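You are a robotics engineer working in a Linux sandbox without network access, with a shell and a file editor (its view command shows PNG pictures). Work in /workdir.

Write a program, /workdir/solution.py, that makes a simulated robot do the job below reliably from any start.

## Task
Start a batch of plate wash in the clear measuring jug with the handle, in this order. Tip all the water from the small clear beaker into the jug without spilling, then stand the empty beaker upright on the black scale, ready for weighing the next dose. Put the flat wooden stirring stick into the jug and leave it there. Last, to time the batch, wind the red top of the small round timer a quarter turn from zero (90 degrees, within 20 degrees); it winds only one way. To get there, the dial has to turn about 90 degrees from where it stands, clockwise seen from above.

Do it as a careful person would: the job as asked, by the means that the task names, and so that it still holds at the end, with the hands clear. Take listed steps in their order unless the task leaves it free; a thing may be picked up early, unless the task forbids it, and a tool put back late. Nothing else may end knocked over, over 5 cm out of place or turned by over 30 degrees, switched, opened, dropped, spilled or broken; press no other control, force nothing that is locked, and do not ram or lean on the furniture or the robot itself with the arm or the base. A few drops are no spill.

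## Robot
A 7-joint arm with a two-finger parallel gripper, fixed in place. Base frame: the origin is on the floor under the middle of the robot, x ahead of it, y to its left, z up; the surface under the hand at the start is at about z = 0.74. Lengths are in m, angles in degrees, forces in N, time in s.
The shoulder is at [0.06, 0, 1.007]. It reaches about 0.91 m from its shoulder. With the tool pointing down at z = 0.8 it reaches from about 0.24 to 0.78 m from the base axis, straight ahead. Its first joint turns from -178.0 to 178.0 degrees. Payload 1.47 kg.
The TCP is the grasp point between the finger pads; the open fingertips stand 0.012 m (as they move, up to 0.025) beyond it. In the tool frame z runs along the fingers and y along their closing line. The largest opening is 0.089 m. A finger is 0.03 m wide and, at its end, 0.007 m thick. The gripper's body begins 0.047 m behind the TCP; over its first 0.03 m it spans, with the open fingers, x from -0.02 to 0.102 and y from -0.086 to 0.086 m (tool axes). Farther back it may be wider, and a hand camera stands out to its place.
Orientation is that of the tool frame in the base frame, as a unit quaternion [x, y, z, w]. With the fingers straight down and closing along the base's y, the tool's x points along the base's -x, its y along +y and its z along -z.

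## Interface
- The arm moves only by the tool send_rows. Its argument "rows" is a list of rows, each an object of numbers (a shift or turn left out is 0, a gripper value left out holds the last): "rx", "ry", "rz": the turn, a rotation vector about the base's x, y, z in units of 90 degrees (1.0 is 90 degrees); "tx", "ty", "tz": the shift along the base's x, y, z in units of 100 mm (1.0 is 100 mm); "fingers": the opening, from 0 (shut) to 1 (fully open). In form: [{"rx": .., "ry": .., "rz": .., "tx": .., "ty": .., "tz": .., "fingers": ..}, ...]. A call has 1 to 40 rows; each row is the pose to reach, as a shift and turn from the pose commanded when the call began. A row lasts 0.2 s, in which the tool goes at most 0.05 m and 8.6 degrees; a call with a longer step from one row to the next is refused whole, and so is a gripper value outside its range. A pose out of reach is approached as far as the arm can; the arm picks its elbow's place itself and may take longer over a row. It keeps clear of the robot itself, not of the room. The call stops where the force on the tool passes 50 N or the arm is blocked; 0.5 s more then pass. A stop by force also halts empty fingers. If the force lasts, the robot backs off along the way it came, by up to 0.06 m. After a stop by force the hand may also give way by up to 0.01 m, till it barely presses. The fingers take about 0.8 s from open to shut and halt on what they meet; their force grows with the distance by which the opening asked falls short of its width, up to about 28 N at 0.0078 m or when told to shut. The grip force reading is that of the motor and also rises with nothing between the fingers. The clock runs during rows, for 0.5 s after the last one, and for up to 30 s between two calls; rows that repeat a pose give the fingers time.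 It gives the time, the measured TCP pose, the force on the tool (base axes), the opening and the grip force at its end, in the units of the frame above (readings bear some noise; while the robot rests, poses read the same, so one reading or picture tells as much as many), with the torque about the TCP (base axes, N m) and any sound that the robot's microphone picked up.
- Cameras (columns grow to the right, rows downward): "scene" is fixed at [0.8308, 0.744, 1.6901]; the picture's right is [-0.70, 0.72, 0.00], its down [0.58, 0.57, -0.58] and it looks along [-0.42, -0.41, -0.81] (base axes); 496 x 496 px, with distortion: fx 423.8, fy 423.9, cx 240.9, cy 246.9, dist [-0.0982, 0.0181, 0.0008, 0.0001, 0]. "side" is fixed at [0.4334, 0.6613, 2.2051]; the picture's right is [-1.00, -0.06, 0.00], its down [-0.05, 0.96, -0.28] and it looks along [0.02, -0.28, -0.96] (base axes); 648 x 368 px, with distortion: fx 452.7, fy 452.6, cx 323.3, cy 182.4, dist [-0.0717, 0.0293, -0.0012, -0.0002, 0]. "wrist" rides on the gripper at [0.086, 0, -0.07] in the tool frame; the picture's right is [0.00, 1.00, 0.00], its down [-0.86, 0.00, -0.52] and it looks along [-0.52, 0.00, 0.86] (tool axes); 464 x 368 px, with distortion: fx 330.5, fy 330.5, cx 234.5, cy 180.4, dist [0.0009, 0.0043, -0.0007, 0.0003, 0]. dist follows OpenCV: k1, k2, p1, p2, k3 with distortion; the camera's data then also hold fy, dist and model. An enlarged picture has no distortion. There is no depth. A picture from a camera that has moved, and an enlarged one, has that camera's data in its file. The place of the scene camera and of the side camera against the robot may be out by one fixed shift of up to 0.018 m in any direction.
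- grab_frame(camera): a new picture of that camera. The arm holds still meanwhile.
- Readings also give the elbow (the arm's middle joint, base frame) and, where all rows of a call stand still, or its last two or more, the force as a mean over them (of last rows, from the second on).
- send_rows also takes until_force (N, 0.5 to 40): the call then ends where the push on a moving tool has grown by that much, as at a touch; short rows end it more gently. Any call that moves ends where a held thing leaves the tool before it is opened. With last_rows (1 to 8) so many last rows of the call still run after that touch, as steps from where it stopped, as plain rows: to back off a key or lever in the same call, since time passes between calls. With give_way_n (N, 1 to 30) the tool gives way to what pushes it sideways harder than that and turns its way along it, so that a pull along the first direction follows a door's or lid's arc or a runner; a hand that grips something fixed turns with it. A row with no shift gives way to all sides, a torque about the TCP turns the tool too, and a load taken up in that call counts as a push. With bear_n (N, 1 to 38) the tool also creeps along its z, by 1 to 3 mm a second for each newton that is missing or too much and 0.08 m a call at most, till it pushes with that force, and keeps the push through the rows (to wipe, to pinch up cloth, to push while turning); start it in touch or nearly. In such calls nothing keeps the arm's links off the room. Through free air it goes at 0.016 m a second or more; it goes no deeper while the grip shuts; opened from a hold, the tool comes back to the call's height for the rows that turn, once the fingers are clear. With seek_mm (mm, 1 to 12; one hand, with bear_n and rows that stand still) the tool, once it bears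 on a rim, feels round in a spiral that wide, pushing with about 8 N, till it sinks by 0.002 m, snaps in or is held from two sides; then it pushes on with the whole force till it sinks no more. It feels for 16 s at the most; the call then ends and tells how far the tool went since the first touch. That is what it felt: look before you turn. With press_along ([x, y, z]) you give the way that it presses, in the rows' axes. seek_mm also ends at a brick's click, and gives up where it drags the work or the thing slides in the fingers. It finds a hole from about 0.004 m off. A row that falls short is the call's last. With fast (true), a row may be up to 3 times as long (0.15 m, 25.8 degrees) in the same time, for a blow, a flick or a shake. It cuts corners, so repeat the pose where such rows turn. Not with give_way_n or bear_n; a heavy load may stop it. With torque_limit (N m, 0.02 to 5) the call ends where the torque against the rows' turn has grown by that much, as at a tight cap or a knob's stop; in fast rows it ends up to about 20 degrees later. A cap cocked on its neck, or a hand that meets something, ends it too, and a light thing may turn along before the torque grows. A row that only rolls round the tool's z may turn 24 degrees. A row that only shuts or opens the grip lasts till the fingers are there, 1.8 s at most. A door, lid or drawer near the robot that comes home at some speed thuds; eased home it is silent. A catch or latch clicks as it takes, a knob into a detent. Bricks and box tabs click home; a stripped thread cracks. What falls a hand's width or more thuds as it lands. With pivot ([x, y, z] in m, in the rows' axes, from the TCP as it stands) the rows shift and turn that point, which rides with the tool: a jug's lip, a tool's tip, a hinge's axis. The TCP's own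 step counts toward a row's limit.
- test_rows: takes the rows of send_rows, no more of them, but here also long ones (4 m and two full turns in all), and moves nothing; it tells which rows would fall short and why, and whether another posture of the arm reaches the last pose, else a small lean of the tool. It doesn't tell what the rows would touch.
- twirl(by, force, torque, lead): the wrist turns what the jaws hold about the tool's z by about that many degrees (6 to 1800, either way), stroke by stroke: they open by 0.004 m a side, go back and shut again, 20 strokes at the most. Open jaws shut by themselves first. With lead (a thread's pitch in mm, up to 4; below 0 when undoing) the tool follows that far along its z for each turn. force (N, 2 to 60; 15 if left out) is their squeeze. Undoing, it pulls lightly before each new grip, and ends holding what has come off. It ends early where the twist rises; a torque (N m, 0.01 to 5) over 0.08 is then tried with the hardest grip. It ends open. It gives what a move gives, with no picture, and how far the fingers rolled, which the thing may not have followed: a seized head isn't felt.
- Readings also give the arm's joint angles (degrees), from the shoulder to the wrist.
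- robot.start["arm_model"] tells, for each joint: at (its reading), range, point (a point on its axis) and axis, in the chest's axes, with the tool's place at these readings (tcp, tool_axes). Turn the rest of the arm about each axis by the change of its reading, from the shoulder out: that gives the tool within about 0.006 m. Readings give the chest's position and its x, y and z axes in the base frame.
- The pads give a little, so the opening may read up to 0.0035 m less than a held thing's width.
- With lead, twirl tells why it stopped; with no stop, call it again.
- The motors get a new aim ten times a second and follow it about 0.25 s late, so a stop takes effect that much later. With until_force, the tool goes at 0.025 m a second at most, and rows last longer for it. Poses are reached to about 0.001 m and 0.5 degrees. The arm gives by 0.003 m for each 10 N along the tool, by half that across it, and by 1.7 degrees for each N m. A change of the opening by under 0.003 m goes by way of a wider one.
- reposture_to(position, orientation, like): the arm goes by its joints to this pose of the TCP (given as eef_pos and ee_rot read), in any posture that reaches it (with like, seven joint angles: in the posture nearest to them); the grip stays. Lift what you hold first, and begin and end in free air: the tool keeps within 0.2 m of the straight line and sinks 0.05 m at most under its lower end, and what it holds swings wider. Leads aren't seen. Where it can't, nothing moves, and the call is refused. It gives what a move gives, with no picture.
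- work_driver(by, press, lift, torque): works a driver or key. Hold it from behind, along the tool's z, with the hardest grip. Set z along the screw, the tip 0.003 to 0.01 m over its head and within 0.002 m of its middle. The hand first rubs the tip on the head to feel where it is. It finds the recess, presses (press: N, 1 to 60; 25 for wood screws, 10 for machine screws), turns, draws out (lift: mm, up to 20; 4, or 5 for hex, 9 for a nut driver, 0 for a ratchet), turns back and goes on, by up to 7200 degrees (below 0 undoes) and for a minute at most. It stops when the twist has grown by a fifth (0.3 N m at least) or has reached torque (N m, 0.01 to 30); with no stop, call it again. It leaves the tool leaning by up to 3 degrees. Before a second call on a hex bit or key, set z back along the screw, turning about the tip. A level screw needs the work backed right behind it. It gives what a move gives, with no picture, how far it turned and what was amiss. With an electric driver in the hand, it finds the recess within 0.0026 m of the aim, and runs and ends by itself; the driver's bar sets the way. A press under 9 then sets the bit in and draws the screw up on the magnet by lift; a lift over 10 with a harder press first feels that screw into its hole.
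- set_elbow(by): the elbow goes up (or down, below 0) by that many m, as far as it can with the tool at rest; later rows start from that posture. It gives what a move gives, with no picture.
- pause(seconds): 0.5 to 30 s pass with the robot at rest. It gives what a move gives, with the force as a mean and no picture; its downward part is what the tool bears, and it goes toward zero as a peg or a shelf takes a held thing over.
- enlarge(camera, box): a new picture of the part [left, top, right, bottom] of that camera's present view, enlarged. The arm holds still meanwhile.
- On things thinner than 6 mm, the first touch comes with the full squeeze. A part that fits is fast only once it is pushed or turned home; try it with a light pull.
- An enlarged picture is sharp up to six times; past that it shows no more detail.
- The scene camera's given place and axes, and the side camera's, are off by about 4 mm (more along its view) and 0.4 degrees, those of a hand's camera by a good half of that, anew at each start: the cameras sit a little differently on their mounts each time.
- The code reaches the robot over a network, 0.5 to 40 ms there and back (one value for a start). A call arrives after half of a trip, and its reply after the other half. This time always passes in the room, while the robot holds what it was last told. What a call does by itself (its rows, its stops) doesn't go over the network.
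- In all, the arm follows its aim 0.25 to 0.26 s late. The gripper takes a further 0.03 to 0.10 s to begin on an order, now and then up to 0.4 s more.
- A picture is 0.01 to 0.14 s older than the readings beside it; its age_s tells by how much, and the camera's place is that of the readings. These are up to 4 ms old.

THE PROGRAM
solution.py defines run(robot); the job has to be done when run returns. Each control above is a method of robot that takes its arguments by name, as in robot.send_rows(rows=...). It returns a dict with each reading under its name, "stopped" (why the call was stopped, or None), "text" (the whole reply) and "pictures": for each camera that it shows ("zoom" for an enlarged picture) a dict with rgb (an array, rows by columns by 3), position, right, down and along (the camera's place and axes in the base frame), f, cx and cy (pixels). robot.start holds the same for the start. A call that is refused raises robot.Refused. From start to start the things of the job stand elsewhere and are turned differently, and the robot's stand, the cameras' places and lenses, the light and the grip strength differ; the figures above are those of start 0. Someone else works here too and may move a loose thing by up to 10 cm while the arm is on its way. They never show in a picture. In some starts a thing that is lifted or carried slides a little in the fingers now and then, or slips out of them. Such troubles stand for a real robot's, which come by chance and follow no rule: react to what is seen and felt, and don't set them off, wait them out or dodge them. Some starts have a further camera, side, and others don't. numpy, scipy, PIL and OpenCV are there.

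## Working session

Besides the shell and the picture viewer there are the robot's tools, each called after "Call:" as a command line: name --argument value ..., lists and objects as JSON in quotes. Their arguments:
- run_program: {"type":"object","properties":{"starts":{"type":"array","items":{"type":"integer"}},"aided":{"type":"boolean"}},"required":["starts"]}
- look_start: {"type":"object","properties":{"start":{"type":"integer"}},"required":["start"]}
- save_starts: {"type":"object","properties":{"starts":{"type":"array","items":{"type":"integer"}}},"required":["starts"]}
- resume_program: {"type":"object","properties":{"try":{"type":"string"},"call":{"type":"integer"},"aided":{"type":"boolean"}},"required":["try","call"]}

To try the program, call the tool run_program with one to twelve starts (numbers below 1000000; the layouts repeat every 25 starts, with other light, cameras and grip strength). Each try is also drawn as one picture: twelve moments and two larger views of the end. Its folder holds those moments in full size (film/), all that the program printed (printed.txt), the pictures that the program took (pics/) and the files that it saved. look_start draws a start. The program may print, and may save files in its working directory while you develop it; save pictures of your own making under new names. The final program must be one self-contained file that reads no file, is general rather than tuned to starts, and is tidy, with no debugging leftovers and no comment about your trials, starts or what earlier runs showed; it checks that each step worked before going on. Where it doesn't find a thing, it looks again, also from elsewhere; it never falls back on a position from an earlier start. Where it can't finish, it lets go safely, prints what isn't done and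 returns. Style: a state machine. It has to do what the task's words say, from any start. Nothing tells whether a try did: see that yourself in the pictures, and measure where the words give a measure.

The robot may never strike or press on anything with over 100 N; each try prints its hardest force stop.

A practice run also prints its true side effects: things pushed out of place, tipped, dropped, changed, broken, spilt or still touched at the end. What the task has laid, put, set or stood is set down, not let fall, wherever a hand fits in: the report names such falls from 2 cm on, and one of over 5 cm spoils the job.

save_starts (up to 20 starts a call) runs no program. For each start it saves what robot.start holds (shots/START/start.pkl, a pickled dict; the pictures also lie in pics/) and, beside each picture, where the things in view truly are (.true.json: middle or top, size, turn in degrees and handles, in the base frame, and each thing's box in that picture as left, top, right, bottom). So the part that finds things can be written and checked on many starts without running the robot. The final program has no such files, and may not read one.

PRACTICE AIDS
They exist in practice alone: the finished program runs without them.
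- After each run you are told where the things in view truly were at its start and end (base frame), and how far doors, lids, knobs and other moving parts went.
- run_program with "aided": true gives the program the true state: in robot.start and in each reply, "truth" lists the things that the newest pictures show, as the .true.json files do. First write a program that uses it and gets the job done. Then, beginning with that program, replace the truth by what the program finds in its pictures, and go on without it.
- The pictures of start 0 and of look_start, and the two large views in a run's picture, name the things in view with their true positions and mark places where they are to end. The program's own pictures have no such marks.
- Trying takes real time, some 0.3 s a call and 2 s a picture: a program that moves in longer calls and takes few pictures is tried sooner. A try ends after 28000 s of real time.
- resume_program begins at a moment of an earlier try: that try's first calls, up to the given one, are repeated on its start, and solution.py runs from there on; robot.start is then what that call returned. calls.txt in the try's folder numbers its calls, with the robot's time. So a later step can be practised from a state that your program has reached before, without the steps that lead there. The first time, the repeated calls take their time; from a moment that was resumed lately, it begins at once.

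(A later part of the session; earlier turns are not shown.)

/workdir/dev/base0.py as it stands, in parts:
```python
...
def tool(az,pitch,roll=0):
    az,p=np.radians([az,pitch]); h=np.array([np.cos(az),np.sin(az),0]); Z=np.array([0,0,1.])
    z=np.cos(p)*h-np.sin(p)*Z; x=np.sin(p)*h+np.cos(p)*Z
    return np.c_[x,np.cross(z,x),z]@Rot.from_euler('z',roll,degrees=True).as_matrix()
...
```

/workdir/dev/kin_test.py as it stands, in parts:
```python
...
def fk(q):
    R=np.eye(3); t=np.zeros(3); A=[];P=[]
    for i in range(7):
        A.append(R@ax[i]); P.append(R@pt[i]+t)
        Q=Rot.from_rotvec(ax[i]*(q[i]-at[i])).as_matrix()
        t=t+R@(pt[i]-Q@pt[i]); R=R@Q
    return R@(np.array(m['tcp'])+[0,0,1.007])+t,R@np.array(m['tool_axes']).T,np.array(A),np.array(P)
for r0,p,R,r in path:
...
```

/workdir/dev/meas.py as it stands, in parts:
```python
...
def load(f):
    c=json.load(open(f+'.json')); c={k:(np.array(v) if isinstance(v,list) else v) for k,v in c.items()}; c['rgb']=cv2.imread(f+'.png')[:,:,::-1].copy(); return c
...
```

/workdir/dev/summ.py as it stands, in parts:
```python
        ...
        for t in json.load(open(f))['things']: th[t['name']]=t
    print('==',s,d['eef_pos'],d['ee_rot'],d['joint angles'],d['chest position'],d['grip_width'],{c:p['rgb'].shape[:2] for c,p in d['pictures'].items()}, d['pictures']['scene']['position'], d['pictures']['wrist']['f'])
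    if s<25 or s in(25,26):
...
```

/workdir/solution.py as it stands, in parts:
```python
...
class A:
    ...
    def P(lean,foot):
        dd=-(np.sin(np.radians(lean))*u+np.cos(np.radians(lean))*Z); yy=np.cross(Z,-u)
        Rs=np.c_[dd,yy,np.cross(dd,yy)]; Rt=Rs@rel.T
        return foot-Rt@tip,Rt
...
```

View /workdir/dev/m.png

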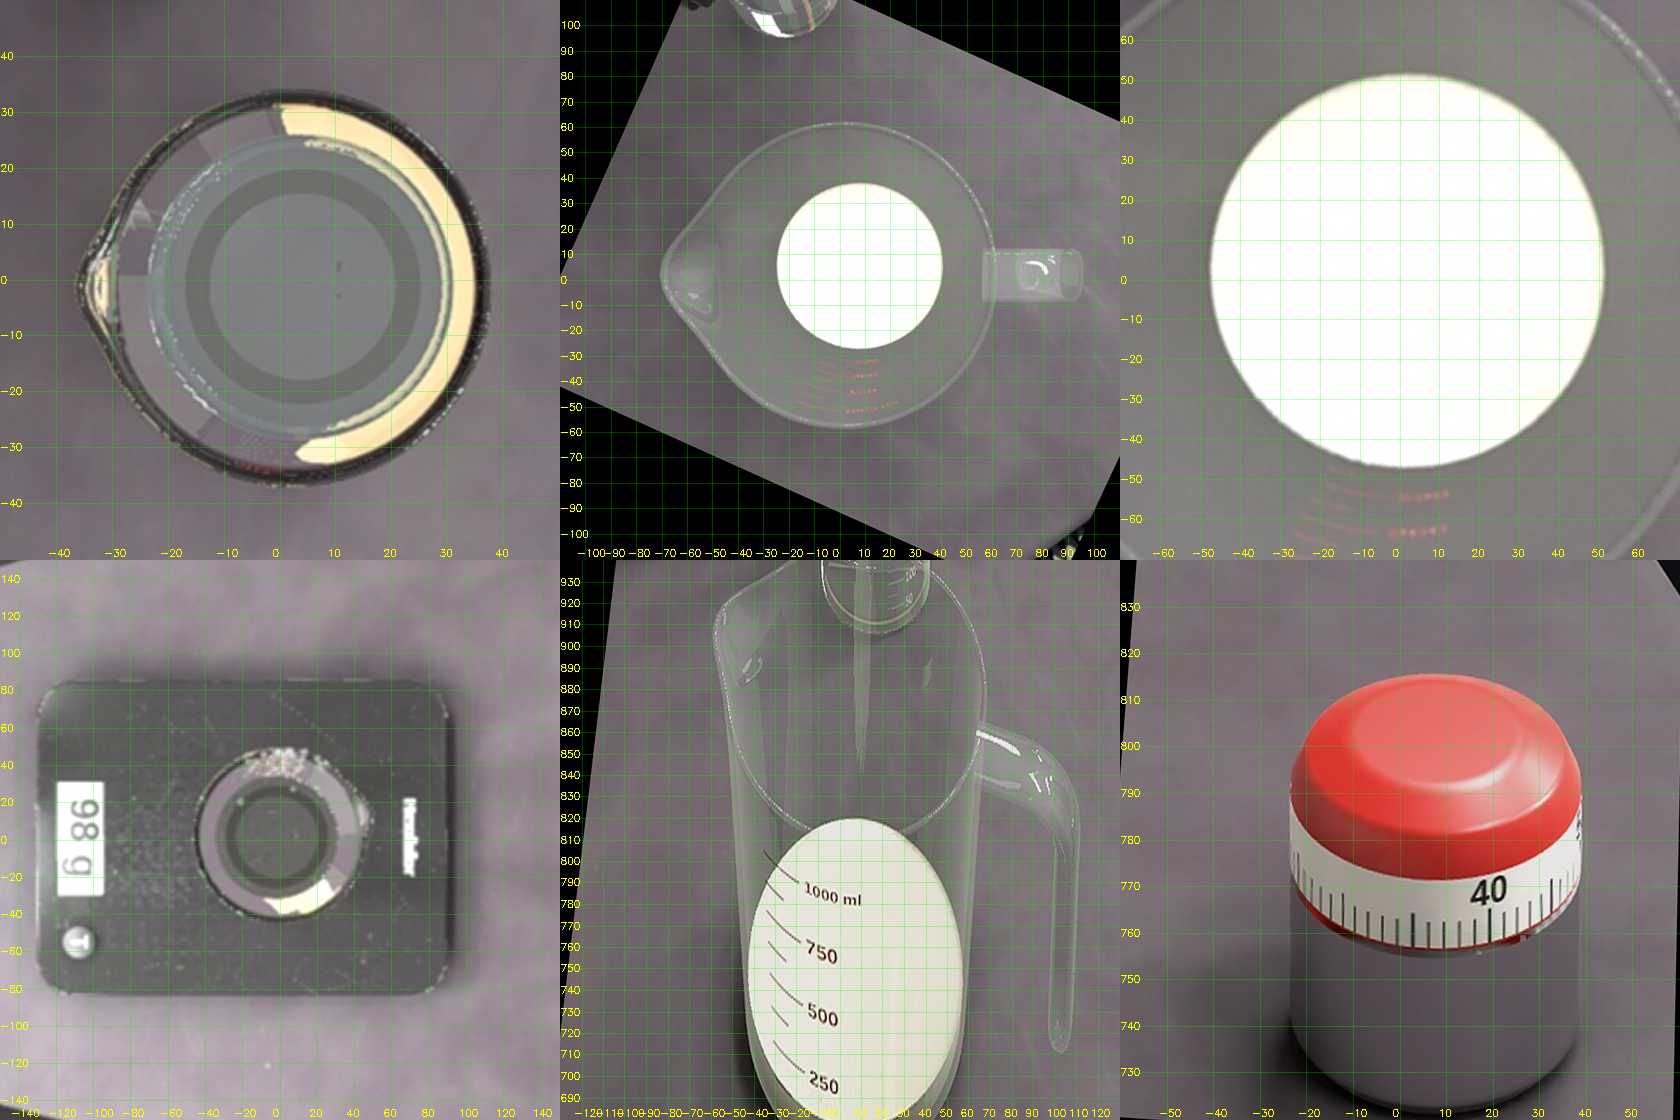

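```bash
cd /workdir; mkdir -p src; cat > src/00_head.py <<'E'
"""Start a batch of plate wash: pour the beaker into the jug, stand it on the scale, put the stick
into the jug and wind the timer a quarter turn.

Poses are 4 x 4 matrices in the base frame; lengths are in m and angles in degrees. Most helpers
take whole stacks of poses, so that many ways of doing a step can be rated at once.
"""
from dataclasses import dataclass

import cv2
import numpy as np
from scipy.spatial.transform import Rotation

X, Y, Z = np.eye(3)

# The robot.
FULL_OPENING = 0.089
PAD_HALF_WIDTH = 0.016
SHOULDER = np.array([0.06, 0.0, 1.007])
MAST = (-0.10, 0.18, 0.035, 2.0)            # x, y, radius, top
COLUMN = (0.06, 0.0, 0.065, 1.06)

# The things of the job. Heights count from the table.
TABLE = 0.74
BEAKER_RADIUS, BEAKER_HEIGHT = 0.0355, 0.095
JUG_RADIUS, JUG_HEIGHT = 0.06, 0.145
SCALE_HEIGHT = 0.018
STICK_LENGTH, STICK_WIDTH, STICK_THICKNESS = 0.25, 0.022, 0.005
TIMER_RADIUS, TIMER_BASE, TIMER_HEIGHT = 0.031, 0.034, 0.062
BOTTLE_RADIUS, BOTTLE_HEIGHT = 0.04, 0.27


# ---------------------------------------------------------------- geometry

def heading(angle):
    angle = np.radians(angle)
    return np.stack([np.cos(angle), np.sin(angle), np.zeros_like(angle)], -1)


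def bearing(point):
    """Direction of a point as seen from the shoulder."""
    return np.degrees(np.arctan2(point[..., 1] - SHOULDER[1], point[..., 0] - SHOULDER[0]))


def wrap(angle):
    return (angle + 180) % 360 - 180


def norm(vector):
    return np.linalg.norm(vector, axis=-1)


def shift(vector):
    vector = np.asarray(vector, float)
    pose = np.tile(np.eye(4), vector.shape[:-1] + (1, 1))
    pose[..., :3, 3] = vector
    return pose


def turn(axis, angle=1.0):
    vector = np.asarray(axis, float) * np.radians(angle)[..., None]
    pose = shift(np.zeros_like(vector))
    matrices = Rotation.from_rotvec(vector.reshape(-1, 3)).as_matrix()
    pose[..., :3, :3] = matrices.reshape(vector.shape + (3,))
    return pose


def place(pose):
    return pose[..., :3, 3]


def apply(pose, points):
    return points @ np.swapaxes(pose[..., :3, :3], -1, -2) + pose[..., None, :3, 3]


def inverse(pose):
    return np.linalg.inv(pose)


def turn_between(a, b):
    """Rotation vector, about the base's axes, that takes pose a's orientation to pose b's."""
    matrices = b[..., :3, :3] @ np.swapaxes(a[..., :3, :3], -1, -2)
    vectors = Rotation.from_matrix(matrices.reshape(-1, 3, 3)).as_rotvec(degrees=True)
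    return vectors.reshape(matrices.shape[:-1])


def blend(a, b, share):
    share = np.asarray(share)[..., None]
    pose = turn(turn_between(a, b) * share) @ a
    pose[..., :3, 3] = place(a) + (place(b) - place(a)) * share
    return pose


def line(a, b, steps):
    """Poses on the straight way from a to b, without a."""
    return blend(a[..., None, :, :], b[..., None, :, :], np.linspace(0, 1, steps + 1)[1:])


def about_shoulder(angle):
    return shift(SHOULDER) @ turn(Z, angle) @ shift(-SHOULDER)


def sweep(a, b, steps):
    """Like line, but round the robot's column."""
    start, end = np.broadcast_arrays(bearing(place(a)), bearing(place(b)))
    radial = line(about_shoulder(-start) @ a, about_shoulder(-end) @ b, steps)
    return about_shoulder(np.linspace(start, end, steps + 1, axis=-1)[..., 1:]) @ radial


def chain(*paths):
    stack = np.broadcast_shapes(*(path.shape[:-3] for path in paths))
    return np.concatenate([np.broadcast_to(p, stack + p.shape[-3:]) for p in paths], -3)


def pointing(azimuth, pitch):
    """The tool pointing towards an azimuth and down by a pitch, with its camera on top."""
    level = np.eye(4)
    level[:3, :3] = np.column_stack([Z, -Y, X])
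    return turn(Z, azimuth) @ turn(Y, pitch) @ level


def combinations(*ranges):
    return [axis.ravel().astype(float) for axis in np.meshgrid(*ranges, indexing="ij")]


def excess(value, free, limit):
    """Cost of a value: 0 up to free, 1 at limit and infinite beyond it."""
    share = np.maximum((value - free) / (limit - free), 0)
    return np.where(share <= 1, share ** 2, np.inf)


@dataclass
class Thing:
    """Where a thing stands: the middle of its foot and the direction of its own x axis."""
    foot: np.ndarray
    yaw: float = 0.0

    @property
    def pose(self):
        return shift(self.foot) @ turn(Z, self.yaw)

E
cat > src/10_arm.py <<'E'

# ---------------------------------------------------------------- the arm and what it must avoid

def finger_reach(opening):
    """How far the fingertips stand beyond the TCP; they swing forward as they close."""
    return np.sqrt(0.055 ** 2 - (0.0355 - (FULL_OPENING - opening) / 2) ** 2) - 0.030


def hand_balls(opening):
    """The hand as balls (x, y, z, radius) in the tool frame; the fingertips come first."""
    tip, half = finger_reach(opening), opening / 2
    finger = [(x, half + 0.007, tip - back, 0.009)
              for back in (0.008, 0.024) for x in (-0.008, 0.008)]
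    finger += [(0, half + 0.012, tip - 0.044, 0.016), (0, half + 0.031, 1.4 * tip - 0.083, 0.017),
               (0, 0.033, -0.068, 0.025), (0, 0.024, -0.100, 0.033), (0, 0.012, -0.135, 0.042)]
    balls = [(x, side * y, z, r) for x, y, z, r in finger for side in (-1, 1)]
    balls += [(0, 0, -0.068, 0.025), (-0.042, 0, -0.100, 0.027), (0.093, 0, -0.082, 0.023),
              (0.060, 0, -0.108, 0.014), (0, 0, -0.175, 0.055)]
    return np.array(balls)


def beaker_balls():
    """The beaker's wall as balls, in a frame at the middle of its rim."""
    angle, depth = combinations(np.arange(0, 360, 45), np.linspace(0.006, BEAKER_HEIGHT - 0.006, 4))
    centres = heading(angle) * (BEAKER_RADIUS - 0.007) - depth[:, None] * Z
    return np.column_stack([centres, np.full(len(centres), 0.009)])


def stick_balls():
    along = np.linspace(-1, 1, 9) * (STICK_LENGTH / 2 - 0.008)
    return np.column_stack([along[:, None] * X, np.full(len(along), STICK_WIDTH / 2)])


def moved_balls(pose, balls):
    centres = apply(pose, balls[:, :3])
    return np.concatenate([centres, np.broadcast_to(balls[:, 3:], centres.shape[:-1] + (1,))], -1)


POSTS = {                                   # each thing as upright posts: x, y, radius, height
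    "beaker": [(0, 0, BEAKER_RADIUS + 0.003, BEAKER_HEIGHT)],
    "jug": [(0, 0, JUG_RADIUS + 0.001, JUG_HEIGHT), (-0.05, 0, 0.026, JUG_HEIGHT),
            (0.078, 0, 0.021, JUG_HEIGHT - 0.012)],
    "scale": [(0.02, 0, 0.1, SCALE_HEIGHT), (-0.06, 0, 0.1, SCALE_HEIGHT)],
    "stick": [(x, 0, 0.02, STICK_THICKNESS) for x in np.linspace(-0.11, 0.11, 6)],
    "leaning stick": [(0.06, 0, 0.025, 0.185), (0.09, 0, 0.025, 0.22)],
    "timer": [(0, 0, TIMER_RADIUS + 0.001, TIMER_HEIGHT)],
    "bottle": [(0, 0, BOTTLE_RADIUS + 0.015, BOTTLE_HEIGHT)],
}


def posts_of(things, without=()):
    posts = [(*apply(thing.pose, np.array([[x, y, 0]]))[0, :2], radius, thing.foot[2] + height)
             for name, thing in things.items() if name not in without
             for x, y, radius, height in POSTS[name]]
    return np.array(posts).reshape(-1, 4)


def gaps(balls, posts):
    """Gap between each ball and the nearest post, up to 0.05."""
    flat = balls.reshape(-1, 4).astype(np.float32)
    result = np.full(len(flat), 0.05, np.float32)
    bottom = flat[:, 2] - flat[:, 3]
    for x, y, radius, top in posts:
        low = np.flatnonzero(bottom < top + 0.05)
        ball = flat[low]
        beside, above = np.hypot(ball[:, 0] - x, ball[:, 1] - y) - radius, ball[:, 2] - top
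        gap = np.where((beside > 0) & (above > 0), np.hypot(beside, above), np.maximum(beside, above))
        result[low] = np.minimum(result[low], gap - ball[:, 3])
    return result.reshape(balls.shape[:-1])


class Kinematics:
    """Foretells the arm's postures: like the robot, it moves the joints as little as it can."""

    def __init__(self, start):
        model = start["arm_model"]
        chest = shift(start["chest position"])
        chest[:3, :3] = np.transpose(start["chest axes"])
        axes = np.array(model["axis"]) @ chest[:3, :3].T
        self.axes = axes / norm(axes)[:, None]
        self.points = apply(chest, np.array(model["point"]))
        self.zero = np.array(model["at"])
        self.low, self.high = np.transpose(model["range"])
        self.tool = shift(model["tcp"])
        self.tool[:3, :3] = Rotation.from_matrix(np.transpose(model["tool_axes"])).as_matrix()
        self.tool = chest @ self.tool
        self.cross = np.cross(np.eye(3), self.axes[:, None])

    def forward(self, joints):
        """The tool's pose, and a point on each joint's axis with that axis."""
        angles = np.radians(joints - self.zero)[..., None, None]
        turns = np.eye(3) + np.sin(angles) * self.cross + (1 - np.cos(angles)) * (self.cross @ self.cross)
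        rotation, points, axes = turns[..., 0, :, :], [], []
        point = np.broadcast_to(self.points[0], joints.shape[:-1] + (3,))
        links = np.diff(np.vstack([self.points, place(self.tool)]), axis=0)
        for i in range(7):
            if i:
                rotation = rotation @ turns[..., i, :, :]
            points.append(point)
            axes.append(rotation @ self.axes[i])
            point = point + rotation @ links[i]
        pose = shift(point)
        pose[..., :3, :3] = rotation @ self.tool[:3, :3]
        return pose, np.stack(points, -2), np.stack(axes, -2)

    def solve(self, joints, goal, rounds, free=np.ones(7)):
        """Joints near the given ones that reach the goal, and the miss before the last round."""
        for _ in range(rounds):
            pose, points, axes = self.forward(joints)
            twist = np.cross(pose[..., :3, :3], goal[..., :3, :3], axis=-2).sum(-1) / 2
            error = np.concatenate([place(goal) - place(pose), twist], -1)
            rates = np.concatenate([np.cross(axes, place(pose)[..., None, :] - points), axes], -1)
            rates = rates * free[:, None]
            square = np.swapaxes(rates, -1, -2) @ rates + 1e-5 * np.eye(6)
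            step = np.degrees(rates @ np.linalg.solve(square, error[..., None]))[..., 0]
            joints = joints + step / np.maximum(np.abs(step).max(-1, keepdims=True) / 25, 1)
        facing = np.sum(pose[..., :3, :3] * goal[..., :3, :3], (-1, -2)) > 2
        return joints, np.where(facing, norm(error[..., :3]) + 0.1 * norm(error[..., 3:]), 1.0)

    def postures(self, goals):
        """Elbow-up postures that reach the goals, each with the index of its goal."""
        seeds = np.array([(-swing / 2, 10, swing, 100, roll, bend, 0.0) for swing in (0, -45, 45)
                          for roll, bend in ((0, 60), (0, -40), (90, 60), (-90, 60))])
        index, seed = (a.astype(int) for a in combinations(range(len(goals)), range(len(seeds))))
        joints, goals = seeds[seed], goals[index]
        joints[:, 0] += bearing(place(goals))
        seen = inverse(self.forward(joints)[0]) @ goals
        joints[:, 6] = np.degrees(np.arctan2(seen[:, 1, 0] - seen[:, 0, 1], seen[:, 0, 0] + seen[:, 1, 1]))
        joints, miss = self.solve(joints, goals, 20, free=np.array([1.0, 1, 0, 1, 1, 1, 1]))
        joints = wrap(joints)
        good = np.flatnonzero((miss < 1e-4) & np.isfinite(self.strain(joints)))
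        keys = np.column_stack([index[good], np.round(joints[good] / 5)])
        good = good[np.unique(keys, axis=0, return_index=True)[1]]
        return joints[good], index[good]

    def track(self, joints, path):
        """The postures along each path, from the given start."""
        joints = np.broadcast_to(joints, path.shape[:-3] + (7,))
        trail, worst = [joints], 0.0
        for step in range(path.shape[-3]):
            joints, miss = self.solve(joints, path[..., step, :, :], 3)
            trail.append(joints)
            worst = np.maximum(worst, miss)
        return np.stack(trail, -2), worst

    def strain(self, joints):
        """Cost of coming near a joint's stop, a straight or folded elbow or a lowered shoulder."""
        margin = np.minimum(joints - self.low, self.high - joints).min(-1)
        return (excess(margin, 30, 5) + excess(joints[..., 3], 60, 33) + excess(joints[..., 3], 140, 165)
                + excess(np.abs(joints[..., 1]), 70, 110))

    def arm_balls(self, joints):
        """The arm from the elbow to the wrist as balls; the three round the wrist come last."""
        pose, points, _ = self.forward(joints)
        elbow, wrist = points[..., 3, :], points[..., 5, :]
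        centres = [elbow + share * (wrist - elbow) for share in (0, 0.25, 0.5, 0.75, 1)]
        centres += [place(pose) - back * pose[..., :3, 2] for back in (0.225, 0.275)]
        radii = np.array([0.08, 0.08, 0.07, 0.07, 0.07, 0.048, 0.048])
        centres = np.stack(centres, -2)
        return np.concatenate([centres, np.broadcast_to(radii[:, None], centres.shape[:-1] + (1,))], -1)

    def arm_cost(self, trail, posts):
        balls = self.arm_balls(trail)
        gap = np.minimum(gaps(balls, np.vstack([posts, MAST])), balls[..., 2] - balls[..., 3] - TABLE)
        gap = np.minimum(gap.min((-1, -2)), gaps(balls[..., -3:, :], [COLUMN]).min((-1, -2)))
        return self.strain(trail).max(-1) + excess(gap, 0.045, 0.008)

    def rate(self, joints, path, posts):
        """What it costs the arm to follow each path, and the posture in which it ends."""
        trail, miss = self.track(joints, path)
        jump = np.abs(np.diff(trail, axis=-2)).max((-1, -2))
        cost = excess(miss, 0.001, 0.002) + excess(jump, 10, 28) + self.arm_cost(trail[..., 1:, :], posts)
        return cost, trail[..., -1, :]


def hand_cost(path, opening, posts, load=None):
    """Cost of the hand, and of what it holds, passing near the posts or the table."""
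    balls = moved_balls(path, hand_balls(opening))
    gap = gaps(balls, np.vstack([posts, MAST, COLUMN])).min((-1, -2))
    gap = np.minimum(gap, (balls[..., 8:, 2] - balls[..., 8:, 3]).min((-1, -2)) - TABLE)
    if load is not None:
        gap = np.minimum(gap, gaps(moved_balls(path, load), np.vstack([posts, COLUMN])).min((-1, -2)))
    return excess(gap, 0.025, 0.005)

E
cat > src/20_plan.py <<'E'

# ---------------------------------------------------------------- planning

CARRY_HEIGHT = TABLE + JUG_HEIGHT + 0.035   # of the beaker's foot
FULL_TILT = 112
TILTS = np.arange(0, FULL_TILT + 1, 8)
STICK_OPENING = 0.05
STICK_STUB = 0.036                          # from the grip to the stick's near end
STICK_LEAN = 30


@dataclass
class Plan:
    """One way of doing a step: the posture it begins in, its poses and its cost."""
    cost: float
    joints: np.ndarray
    poses: dict


def best_of(cost, joints, **poses):
    if not np.isfinite(cost).any():
        return None
    i = np.argmin(cost)
    return Plan(cost[i], joints[i], {name: value[i] for name, value in poses.items()})


def cheapest(cost, count, groups=None):
    """Indices of the lowest finite costs, at most count in each group."""
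    order = np.argsort(cost)
    order = order[np.isfinite(cost[order])]
    if groups is None:
        return order[:count]
    kept = [order[groups[order] == group][:count] for group in np.unique(groups)]
    return np.concatenate(kept) if kept else order


def raised(pose, height):
    """The pose lifted to a height, and drawn in as far as a stretched arm needs that."""
    here = place(pose)
    inward = 0.4 * np.maximum(norm((here - SHOULDER)[..., :2]) - 0.62, 0)
    return shift((height - here[..., 2:]) * Z - inward[..., None] * heading(bearing(here))) @ pose


def backed(pose, back, up):
    return shift(up * Z) @ pose @ shift(-back * Z)


def beaker_grip(pitch):
    """The tool's pose in an upright frame at the middle of the beaker's rim."""
    return shift([-0.007, 0, -0.026]) @ pointing(0 * pitch, pitch)


def pour_path(grip, side, facing, inset, jug):
    """Poses that tip the beaker about its lip, as low over the jug as the hand allows.

    The beaker tips towards `side` of its own frame, which is the azimuth `facing` in the room;
    the lip stays `inset` short of the jug's middle.
    """
    lip = shift(-BEAKER_RADIUS * X) @ turn(Z, -side)
    tipped = turn(Y, TILTS) @ lip[:, None]
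    balls = np.concatenate([moved_balls(tipped @ grip[:, None], hand_balls(2 * BEAKER_RADIUS)),
                            moved_balls(tipped, beaker_balls())], -2)
    frame = shift(jug.foot + JUG_HEIGHT * Z) @ turn(Z, facing) @ shift(-inset[:, None] * X)
    height = np.full(tipped.shape[:2], 0.02)
    for x, y, radius, top in posts_of({"jug": jug}):
        post = apply(inverse(frame), np.array([[x, y, top]]))[:, None]
        beside = np.maximum(norm((balls[..., :3] - post)[..., :2]) - radius, 0)
        reach = balls[..., 3] + 0.016
        rise = post[..., 2] + np.sqrt(np.maximum(reach ** 2 - beside ** 2, 0)) - balls[..., 2]
        height = np.maximum(height, np.where(beside < reach, rise, 0).max(-1))
    height[:, 0] = np.maximum(height[:, 0], CARRY_HEIGHT + BEAKER_HEIGHT - TABLE - JUG_HEIGHT)
    for _ in range(3):
        height[:, 1:] = np.maximum(height[:, 1:], height[:, :-1] - 0.012)
        height[:, :-1] = np.maximum(height[:, :-1], height[:, 1:] - 0.012)
    return frame[:, None] @ shift(height[..., None] * Z) @ tipped @ grip[:, None], height


class Planner:
    """Rates many ways of doing each step and picks the one with the most room to spare."""

    def __init__(self, kinematics, things):
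        self.kinematics, self.things = kinematics, things

    def posts(self, *without):
        return posts_of(self.things, without)

    def onward(self, joints, path, cost, posts, count, groups=None):
        """Adds the arm's cost to the most promising paths; the others are given up."""
        chosen = cheapest(cost, count, groups)
        total, end = np.full(len(cost), np.inf), np.array(np.broadcast_to(joints, (len(cost), 7)))
        if len(chosen):
            total[chosen], end[chosen] = self.kinematics.rate(end[chosen], path[chosen], posts)
        return total + cost, end

    def entries(self, path, cost, posts):
        """Postures from which to follow each path: costs, first and last postures, path indices."""
        usable = np.flatnonzero(np.isfinite(cost))
        if not len(usable):
            return np.zeros(0), np.zeros((0, 7)), np.zeros((0, 7)), usable
        joints, index = self.kinematics.postures(path[usable, 0])
        index = usable[index]
        habit = 0.15 * np.abs(joints[:, 2]) / 45 + 0.3 * (joints[:, 4] / 135) ** 2
        cost, end = self.onward(joints, path[index], cost[index] + habit, posts, 3000)
        return cost, joints, end, index

    def view(self, target, distance, joints, avoid=None):
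        """A posture in which the hand camera looks at a point from as far overhead as it can."""
        middle = bearing(target)
        azimuth, pitch = combinations(middle + np.arange(-60, 61, 20), [62, 52, 42, 32, 22])
        camera = shift([0.086, 0, -0.07]) @ turn(Y, -28.0)
        pose = shift(target) @ pointing(azimuth, pitch + 28) @ shift(-distance * Z) @ inverse(camera)
        cost = hand_cost(pose[:, None], FULL_OPENING, self.posts())
        cost += (62 - pitch) / 30 + np.abs(azimuth - middle) / 200
        if avoid is not None:
            cost += 3.0 * (norm(turn_between(avoid, pose)) < 35)
        cost, entry, _, index = self.entries(pose[:, None], cost, self.posts())
        return best_of(cost + np.abs(entry - joints).max(-1) / 400, entry, pose=pose[index])

    def take_beaker(self):
        """A grip on the beaker from which it can also be poured and stood on the scale."""
        beaker = self.things["beaker"]
        azimuth, pitch = combinations(bearing(beaker.foot) + np.arange(-120, 121, 15), [20, 30, 40, 50])
        grip = beaker_grip(pitch)
        grasp = shift(beaker.foot + BEAKER_HEIGHT * Z) @ turn(Z, azimuth) @ grip
        near = backed(grasp, 0.04, 0.03)
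        hover = raised(near, TABLE + 0.26)
        lifted = shift((CARRY_HEIGHT - beaker.foot[2]) * Z) @ grasp
        path = chain(hover[:, None], line(hover, near, 5), line(near, grasp, 2), line(grasp, lifted, 6))
        posts = self.posts("beaker")
        cost = hand_cost(path, FULL_OPENING, posts) + np.abs(pitch - 35) / 50
        cost, entry, joints, index = self.entries(path, cost, posts)
        spout = wrap(beaker.yaw + 180 - azimuth[index])
        kept = cheapest(cost, 1, index * 2 + (entry[:, 5] > 0))
        kept = kept[cheapest((cost + 0.3 * (np.abs(spout) > 75))[kept], 7, pitch[index[kept]])]
        if not len(kept):
            return None
        held = index[kept]
        pours = self.pours(joints[kept], lifted[held], grip[held], spout[kept], 100)
        pour_cost, pour_joints, pour, which = pours
        pour_cost = pour_cost + cost[kept][which]
        best = cheapest(pour_cost, 2, which)
        best = best[cheapest(pour_cost[best], 24)]
        if not len(best):
            return None
        stand_cost, _, origin = self.stands(pour_joints[best], pour[best, 0], grip[held[which[best]]])
        row = kept[which[best][origin]]
        return best_of(stand_cost + pour_cost[best][origin], entry[row],
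                       hover=hover[index[row]], near=near[index[row]], grasp=grasp[index[row]])

    def pours(self, joints, start, grip, spout, count):
        """Ways to carry the beaker to the jug, tip it and right it, for each of several holds."""
        jug, posts = self.things["jug"], self.posts("beaker", "jug")
        far = norm((jug.foot - SHOULDER)[:2]) > 0.76
        which, offset, side = combinations(range(len(start)), np.arange(-120, 121, 20),
                                           [-80, -60, -40, -20, 0, 20, 40, 60, 80])
        which = which.astype(int)
        facing = bearing(jug.foot) + offset + side
        inset = np.full(len(which), 0.018 if far else 0.012)
        pour, height = pour_path(grip[which], side, facing, inset, jug)
        wrist = place(pour) - 0.247 * pour[..., :3, 2]
        cost = (excess(norm(wrist - SHOULDER).max(-1), 0.62, 0.73) / 2
                + excess(wrist[..., 2].min(-1), TABLE + 0.25, TABLE + 0.1) / 2
                + excess(np.abs(side), 40, 90) + 8 * height[:, TILTS >= 56].mean(-1)
                + 0.6 * np.minimum(np.abs(wrap(side - spout[which])) / 45, 1))
        chosen = cheapest(cost, count, which)
        which, pour, cost = which[chosen], pour[chosen], cost[chosen]
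        path = chain(sweep(start[which], pour[:, 0], 16), pour[:, 1:], pour[:, -3::-2])
        cost = cost + hand_cost(path[:, ::2], 2 * BEAKER_RADIUS, posts)
        cost, end = self.onward(joints[which], path, cost, self.posts("beaker"), len(cost))
        return cost, end, pour, which

    def stands(self, joints, start, grip, foot=None):
        """Ways to carry the beaker to the middle of the scale's pan and leave it there."""
        foot = self.things["scale"].foot + SCALE_HEIGHT * Z if foot is None else foot
        which, offset = combinations(range(len(start)), np.arange(-100, 101, 12.5))
        which, posts = which.astype(int), self.posts("beaker")
        down = shift(foot + BEAKER_HEIGHT * Z) @ turn(Z, bearing(foot) + offset) @ grip[which]
        low, away = shift(0.05 * Z) @ down, backed(down, 0.05, 0.03)
        above, clear = raised(down, place(down)[:, 2:] + CARRY_HEIGHT - foot[2]), raised(away, TABLE + 0.26)
        path = chain(sweep(start[which], above, 16), line(above, low, 4), line(low, down, 2),
                     line(down, away, 2), line(away, clear, 4))
        cost = hand_cost(path[:, 15:], FULL_OPENING, posts) + np.abs(offset) / 400
        rim = path[:, 15:21] @ inverse(grip[which])[:, None]
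        cost += excess(gaps(moved_balls(rim, beaker_balls()), self.posts("beaker", "scale")).min((-1, -2)),
                       0.02, 0.0)
        cost, _ = self.onward(joints[which], path, cost, posts, len(cost))
        return cost, dict(above=above, low=low, down=down), which

    def pour(self, joints, start, grip, spout):
        """How to pour the held beaker, such that the scale can be reached afterwards."""
        cost, end, pour, _ = self.pours(joints[None], start[None], grip[None], np.array([spout]), 200)
        best = cheapest(cost, 12)
        if not len(best):
            return None
        stand_cost, _, which = self.stands(end[best], pour[best, 0], np.tile(grip, (len(best), 1, 1)))
        row = best[which]
        return best_of(cost[row] + np.minimum(stand_cost, 20), end[row], pour=pour[row])

    def stand(self, joints, start, grip, foot=None):
        cost, poses, _ = self.stands(joints[None], start[None], grip[None], foot)
        return best_of(cost, np.tile(joints, (len(cost), 1)), **poses)

    def take_stick(self):
        """A grip across the stick near one end, with which it can also be leant in the jug."""
        stick, posts = self.things["stick"], self.posts("stick")
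        end, flip, pitch = combinations([0, 180], [0, 180], [90, 75, 60, 45])
        corner = np.column_stack([PAD_HALF_WIDTH * (pitch < 90), 0 * pitch,
                                  np.full(len(pitch), -finger_reach(STICK_WIDTH))])
        grip = (shift([STICK_LENGTH / 2 - STICK_STUB, 0, 0]) @ pointing(flip, pitch) @ shift(corner))
        grasp = stick.pose @ turn(Z, end) @ grip
        near, lifted = backed(grasp, 0.02, 0.04), shift(0.2 * Z) @ grasp
        hover = raised(near, TABLE + 0.26)
        path = chain(hover[:, None], line(hover, near, 6), line(near, grasp, 2), line(grasp, lifted, 6))
        cost = hand_cost(path, STICK_OPENING, posts) + (90 - pitch) / 25 + 0.3 * (flip > 0)
        cost, entry, _, index = self.entries(path, cost, posts)
        for kind in range(len(pitch) // 2):
            alike = index % (len(pitch) // 2) == kind
            if np.isfinite(cost[alike]).any():
                cost[alike] += np.min(self.leans(grip[kind])[0], initial=np.inf)
        return best_of(cost, entry, hover=hover[index], near=near[index], grasp=grasp[index])

    def leans(self, grip):
        """Ways to lower the stick, its -x end first, into the jug till it nearly rests on the rim."""
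        jug, posts = self.things["jug"], self.posts("stick")
        azimuth, roll = combinations(bearing(jug.foot) + np.arange(0, 360, 20), np.arange(0, 360, 30))
        hang = turn(Y, STICK_LEAN - 90.0) @ turn(X, roll) @ shift(STICK_LENGTH / 2 * X) @ grip
        above, inside, down = (shift(jug.foot) @ turn(Z, azimuth) @ shift(tip) @ hang for tip in
                               ([-0.015, 0, JUG_HEIGHT + 0.04], [-0.02, 0, 0.07], [-0.03, 0, 0.005]))
        away = backed(down, 0.05, 0.01)
        clear = raised(away, TABLE + 0.32)
        path = chain(above[:, None], line(above, inside, 4), line(inside, down, 3),
                     line(down, away, 2), line(away, clear, 3))
        cost = (hand_cost(path, STICK_OPENING, posts) + 0.7 * np.abs(np.sin(np.radians(roll)))
                + 0.4 * (np.abs(wrap(roll)) > 90) + 0.3 * (np.abs(wrap(azimuth - jug.yaw - 180)) < 35))
        cost, entry, _, index = self.entries(path, cost, posts)
        poses = dict(above=above, inside=inside, down=down, azimuth=azimuth, roll=roll)
        return cost, entry, {name: value[index] for name, value in poses.items()}

    def lean(self, joints, grip):
        cost, entry, poses = self.leans(grip)
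        return best_of(cost + np.abs(entry - joints).max(-1) / 400, entry, **poses)

    def wind(self, angle):
        """A grip on the timer's top that can turn it by that angle, or by an even part of it."""
        timer, posts = self.things["timer"], self.posts("timer")
        offset, pitch, parts = combinations(np.arange(-120, 121, 15), [90, 75, 60, 50, 40], [1, 2])
        stroke = angle / parts
        ahead = np.interp(pitch, [45, 65, 80, 90], [0.001, 0.006, 0.012, PAD_HALF_WIDTH])
        grip = (shift(-ahead[:, None] * X) @ pointing(0 * pitch, pitch)
                @ shift([PAD_HALF_WIDTH, 0, -finger_reach(2 * TIMER_RADIUS)]))
        start = bearing(timer.foot) + offset + stroke / 2
        azimuth = start[:, None] - stroke[:, None] * np.linspace(0, 1, 13)
        turning = shift(timer.foot + (TIMER_BASE + 0.003) * Z) @ turn(Z, azimuth) @ grip[:, None]
        near, away = (backed(turning[:, i], 0.035, 0.02) for i in (0, -1))
        hover, clear = (raised(pose, TABLE + 0.28) for pose in (near, away))
        path = chain(hover[:, None], line(hover, near, 6), turning, line(turning[:, -1], away, 2),
                     line(away, clear, 6))
        cost = hand_cost(path, FULL_OPENING, posts) + (90 - pitch) / 40 + 1.2 * (parts - 1) + np.abs(offset) / 300
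        cost, entry, _, index = self.entries(path, cost, posts)
        return best_of(cost, entry, hover=hover[index], near=near[index], grasp=turning[index, 0],
                       stroke=stroke[index])

E
cat > dev/lib.py <<'E'
import glob, json, pickle, time, sys, os
import numpy as np
def load_src(upto='99'):
    g={'__name__':'__main__'}
    for f in sorted(glob.glob('/workdir/src/[0-9]*.py')):
        if os.path.basename(f)[:2]<=upto: exec(compile(open(f).read(),f,'exec'),g)
    return g
def start(s): return pickle.load(open(f'/workdir/shots/{s}/start.pkl','rb'))
def truth_of(s):
    th={}
    for f in glob.glob(f'/workdir/shots/{s}/pics/*.true.json'):
        for t in json.load(open(f))['things']: th[t['name']]=t
    return list(th.values())
def true_things(g,truth):
    out={}; H=g['heading']; Th=g['Thing']
    for t in truth:
        n=t['name']
        if n=='lab beaker': p=np.array(t['centre'])+.002*H(t['yaw']); p[2]=t['foot_top_z'][0]; out['beaker']=Th(p,t['yaw'])
        if n=='measuring jug': p=np.array(t['centre'])-.0115*H(t['yaw']); p[2]=.74; out['jug']=Th(p,t['yaw'])
        if n=='bench scale pan': p=np.array(t['top']); p[2]=.74; out['scale']=Th(p,t['yaw']+90)
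        if n=='stirring stick': p=np.array(t['centre']); p[2]=t['foot_top_z'][0]; out['stick']=Th(p,t['yaw'])
        if n=='dial': p=np.array(t['centre']); p[2]=.74; out['timer']=Th(p,0.)
        if n=='plate cleaner bottle': p=np.array(t['centre']); p[2]=.74; out['bottle']=Th(p,0.)
    return out
E
cat > dev/plan_test.py <<'E'
import sys; sys.path.insert(0,'dev')
from lib import *
g=load_src('20'); globals().update({k:v for k,v in g.items() if k!='__name__'})
np.set_printoptions(precision=0,suppress=True)
def azp(T): z=T[:3,2]; return '%4.0f/%3.0f'%(wrap(np.degrees(np.arctan2(z[1],z[0]))-bearing(place(T))),-np.degrees(np.arcsin(np.clip(z[2],-1,1))))
for s in map(int,sys.argv[1:]):
    st=start(s); K=Kinematics(st); th=true_things(g,truth_of(s)); P=Planner(K,th); t0=time.time()
    p=P.take_beaker(); t1=time.time(); o='%2d '%s
    if p is None: o+='NO BEAKER'
    else:
        G=p.poses['grasp']; L=shift((CARRY_HEIGHT-TABLE)*Z)@G
        q=K.track(p.joints,chain(line(p.poses['hover'],G,10),line(G,L,10)))[0][-1]
        az=np.degrees(np.arctan2(G[1,2],G[0,2])); grip=inverse(shift(th['beaker'].foot+BEAKER_HEIGHT*Z)@turn(Z,az))@G
        sp=wrap(th['beaker'].yaw+180-az); pp=P.pour(q,L,grip,sp)
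        o+='B %.1f %s'%(p.cost,azp(G))
        if pp:
            po=pp.poses['pour']; b=po@inverse(grip); d=inverse(b[0])@b[-1]; side=np.degrees(np.arctan2(d[1,2],d[0,2]))
            lip=apply(b,BEAKER_RADIUS*heading(side)[None])[:,0,2]-.885
            ps=P.stand(pp.joints,po[0],grip)
            o+=' P %.1f %s side %3.0f sp %4.0f lip %s S %s'%(pp.cost,azp(po[0]),side,sp,lip[[7,10,14]]*1000,'%.1f %s'%(ps.cost,azp(ps.poses['down'])) if ps else None)
    th['beaker']=Thing(th['scale'].foot+SCALE_HEIGHT*Z); t2=time.time()
    p=P.take_stick(); t3=time.time()
    if p is None: o+=' NO STICK'
    else:
        G=p.poses['grasp']; grip=inverse(th['stick'].pose)@G
        if grip[0,3]<0: grip=turn(Z,180.)@grip
        l=P.lean(p.joints,grip); o+=' | K %.1f %s flip %d L %.1f u %4.0f roll %3.0f %s'%(p.cost,azp(G),grip[0,0]<0,l.cost,wrap(l.poses['azimuth']-bearing(th['jug'].foot)),l.poses['roll'],azp(l.poses['down']))
        th['leaning stick']=Thing(th['jug'].foot,l.poses['azimuth'])
    del th['stick']; p=P.wind(93)
    o+=' | W '+('%.1f %s %.0f'%(p.cost,azp(p.poses['grasp']),p.poses['stroke']) if p else 'NONE')
    print(o,'t %.0f %.0f'%(t1-t0,t3-t2),flush=True)
E
export OPENBLAS_NUM_THREADS=1; python3 dev/plan_test.py $(seq 0 12) > dev/o1.txt 2>&1 & python3 dev/plan_test.py $(seq 13 24) > dev/o2.txt 2>&1; wait; cat dev/o1.txt dev/o2.txt
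```

```text
 0 B 0.8 -106/ 40 P 0.6  -44/ 40 side -40 sp  -41 lip [61. 26. 25.] S 0.0  -13/ 40 | K 1.1    6/ 90 flip 1 L 1.1 u  160 roll 270   70/  0 | W 0.0   46/ 90 93 t 3 3
 1 B 1.2  -61/ 30 P 0.9  -44/ 30 side -40 sp  -11 lip [59. 26. 20.] S 0.1  -25/ 30 | K 0.0   -2/ 90 flip 0 L 0.2 u    0 roll   0    0/ 30 | W 0.4   46/ 75 93 t 3 2
 2 B 1.0  106/ 40 P 0.8   24/ 40 side  60 sp   58 lip [58. 34. 29.] S 0.1  -25/ 40 | K 0.4   39/ 90 flip 0 L 0.5 u   40 roll 330    3/ 26 | W 0.0   46/ 90 93 t 2 3
 3 B 0.7  -30/ 40 P 0.6  -44/ 40 side -40 sp  -40 lip [61. 26. 20.] S 0.0    0/ 40 | K 0.0   43/ 90 flip 0 L 0.2 u    0 roll   0    0/ 30 | W 0.0   46/ 90 93 t 4 3
 4 B 1.0   46/ 50 P 0.8  -24/ 50 side -40 sp  -44 lip [61. 26. 48.] S 0.1  -25/ 50 | K 0.0  -60/ 90 flip 0 L 0.2 u    0 roll   0    0/ 30 | W 0.0   46/ 90 93 t 4 3
 5 B 0.7  -91/ 40 P 0.6  -85/ 40 side  -0 sp    6 lip [64. 28. 20.] S 0.1  -25/ 40 | K 0.0   19/ 90 flip 0 L 0.2 u    0 roll   0    0/ 30 | W 0.0   46/ 90 93 t 5 4
 6 B 0.9   46/ 30 P 0.7  -24/ 30 side -60 sp  -58 lip [58. 33. 22.] S 0.0    0/ 30 | K 0.4  -92/ 90 flip 0 L 0.6 u  -60 roll  30  -22/ 26 | W 0.0   46/ 90 93 t 3 4
 7 B 1.3  -61/ 30 P 1.1  -24/ 30 side -60 sp  -58 lip [58. 33. 23.] S 0.1  -38/ 30 | K 0.7 -128/ 90 flip 0 L 1.1 u  100 roll 270    5/ -0 | W 0.4   46/ 90 93 t 3 3
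 8 B 3.6   30/ 30 P 3.4   -3/ 30 side -80 sp   25 lip [58. 51. 51.] S 0.0    0/ 30 | K 0.9  -77/ 90 flip 0 L 1.0 u -100 roll  60  -32/ 14 | W 0.2   46/ 90 93 t 2 4
 9 B 0.8 -121/ 30 P 0.7  -64/ 30 side -40 sp  -54 lip [61. 26. 20.] S 0.0  -13/ 30 | K 0.0  -61/ 90 flip 0 L 0.2 u    0 roll   0    0/ 30 | W 0.3   46/ 90 93 t 3 3
10 B 1.2 -106/ 40 P 0.8  -45/ 40 side -40 sp  -66 lip [61. 26. 20.] S 0.0  -13/ 40 | K 0.9  -36/ 75 flip 1 L 0.2 u   60 roll   0   56/ 45 | W 0.4   46/ 90 93 t 4 1
11 B 1.2  -61/ 40 P 0.7   64/ 40 side  40 sp   27 lip [61. 26. 20.] S 0.1   25/ 40 | K 0.0 -103/ 90 flip 0 L 0.2 u  -20 roll   0  -19/ 30 | W 0.3   46/ 90 93 t 3 3
12 B 1.0  -76/ 20 P 0.6  -44/ 20 side -40 sp  -37 lip [59. 25. 20.] S 0.1  -38/ 20 | K 0.4   18/ 90 flip 0 L 0.5 u  -40 roll  30   -3/ 26 | W 0.0   46/ 90 93 t 3 3
13 B 0.9 -121/ 40 P 0.7  -85/ 40 side  -0 sp  -16 lip [61. 25. 25.] S 0.0  -13/ 40 | K 0.0  -20/ 90 flip 0 L 0.2 u    0 roll   0    0/ 30 | W 0.0   46/ 90 93 t 6 5
14 B 0.9   61/ 40 P 0.8   64/ 40 side  20 sp    8 lip [59. 23. 20.] S 0.1   25/ 40 | K 0.0  103/ 90 flip 0 L 0.2 u   20 roll   0   19/ 30 | W 0.0   46/ 90 93 t 3 3
15 B 0.9  -61/ 30 P 0.6  -44/ 30 side -40 sp  -36 lip [59. 26. 20.] S 0.1  -13/ 30 | K 0.0  -10/ 90 flip 0 L 0.1 u    0 roll   0    0/ 30 | W 0.0   46/ 90 93 t 3 3
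16 B 1.2  106/ 40 P 0.9   -4/ 40 side -60 sp  -64 lip [60. 34. 30.] S 0.1  -38/ 40 | K 0.0   15/ 90 flip 0 L 0.2 u    0 roll   0    0/ 30 | W 0.3   46/ 90 93 t 3 2
17 B 1.0  -91/ 30 P 0.9  -24/ 30 side -60 sp  -61 lip [58. 33. 20.] S 0.0  -13/ 30 | K 0.6   42/ 90 flip 0 L 0.8 u   60 roll 330   22/ 26 | W 2.2   47/ 40 93 t 3 4
18 B 1.3   46/ 40 P 1.1   -4/ 40 side -60 sp  -54 lip [60. 34. 30.] S 0.1   25/ 40 | K 0.0   38/ 90 flip 0 L 0.2 u    0 roll   0    0/ 30 | W 0.0   46/ 90 93 t 4 4
19 NO BEAKER | K 0.9  118/ 90 flip 0 L 1.1 u  100 roll 300   32/ 14 | W 0.0   46/ 90 93 t 2 3
20 B 0.8   76/ 30 P 0.6   64/ 30 side  20 sp   17 lip [59. 23. 20.] S 0.0   13/ 30 | K 0.0  -95/ 90 flip 0 L 0.2 u  -20 roll   0  -19/ 30 | W 0.3   46/ 90 93 t 3 4
21 B 1.3  -91/ 30 P 1.0  -24/ 30 side -60 sp  -52 lip [58. 33. 20.] S 0.0  -13/ 30 | K 0.7  -77/ 90 flip 0 L 0.9 u -120 roll  60  -53/ 14 | W 0.0   46/ 90 93 t 3 4
22 B 0.8   45/ 40 P 0.7  -24/ 40 side -60 sp  -56 lip [58. 34. 29.] S 0.0    0/ 40 | K 0.3   27/ 90 flip 0 L 0.4 u    0 roll   0    0/ 30 | W 0.1   46/ 90 93 t 4 4
23 B 0.8   76/ 40 P 0.7   65/ 40 side  20 sp   16 lip [59. 23. 26.] S 0.1   25/ 40 | K 0.0  -11/ 90 flip 0 L 0.2 u    0 roll   0    0/ 30 | W 0.0   46/ 90 93 t 5 3
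24 B 0.8   46/ 40 P 0.4  -65/ 40 side -20 sp  -24 lip [59. 23. 20.] S 0.0  -13/ 40 | K 0.6   -4/ 75 flip 0 L 0.2 u    0 roll   0    0/ 15 | W 0.0   46/ 90 93 t 4 3
```

```bash
cd /workdir; python3 - <<'E'
s=open('src/20_plan.py').read()
s=s.replace('''def pour_path(grip, side, facing, inset, jug):''','''def pour_path(grip, side, facing, jug):''')
s=s.replace('''    the lip stays `inset` short of the jug's middle.
''','''    the lip stays a little short of the jug's middle, and on the near side of a far jug.
''')
s=s.replace('''    frame = shift(jug.foot + JUG_HEIGHT * Z) @ turn(Z, facing) @ shift(-inset[:, None] * X)
''','''    inward = np.clip(0.3 * (norm((jug.foot - SHOULDER)[:2]) - 0.8), 0, 0.024) * heading(bearing(jug.foot))
    frame = shift(jug.foot + JUG_HEIGHT * Z - inward) @ turn(Z, facing) @ shift(-0.012 * X)
''')
s=s.replace('''        far = norm((jug.foot - SHOULDER)[:2]) > 0.76
''','')
s=s.replace('''np.arange(-120, 121, 20),
                                           [-80, -60, -40, -20, 0, 20, 40, 60, 80])''','''np.arange(-120, 121, 15),
                                           [-90, -75, -60, -40, -20, 0, 20, 40, 60, 75, 90])''')
s=s.replace('''        inset = np.full(len(which), 0.018 if far else 0.012)
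''','').replace('facing, inset, jug)','facing, jug)').replace("excess(np.abs(side), 40, 90)","excess(np.abs(side), 40, 95)")
open('src/20_plan.py','w').write(s)
E
export OPENBLAS_NUM_THREADS=1; python3 dev/plan_test.py 8 19 21 7
```

```text
 8 B 1.8 -106/ 20 P 1.5  -33/ 20 side -60 sp  160 lip [59. 33. 20.] S 0.1  -38/ 20 | K 0.9  -77/ 90 flip 0 L 1.0 u -100 roll  60  -32/ 14 | W 0.2   46/ 90 93 t 3 2
19 B 1.5 -121/ 20 P 1.0  -33/ 20 side -60 sp  -61 lip [59. 33. 20.] S 0.1  -38/ 20 | K 0.9  118/ 90 flip 0 L 1.1 u  100 roll 300   32/ 14 | W 0.0   46/ 90 93 t 3 2
21 B 1.1  -76/ 40 P 0.9  -34/ 40 side -60 sp  -67 lip [60. 34. 21.] S 0.0    0/ 40 | K 0.7  -77/ 90 flip 0 L 0.9 u -120 roll  60  -53/ 14 | W 0.0   46/ 90 93 t 3 3
 7 B 1.1  -61/ 40 P 0.9  -34/ 40 side -60 sp  -58 lip [60. 34. 32.] S 0.1  -25/ 40 | K 0.7 -128/ 90 flip 0 L 1.1 u  100 roll 270    5/ -0 | W 0.4   46/ 90 93 t 3 3
```

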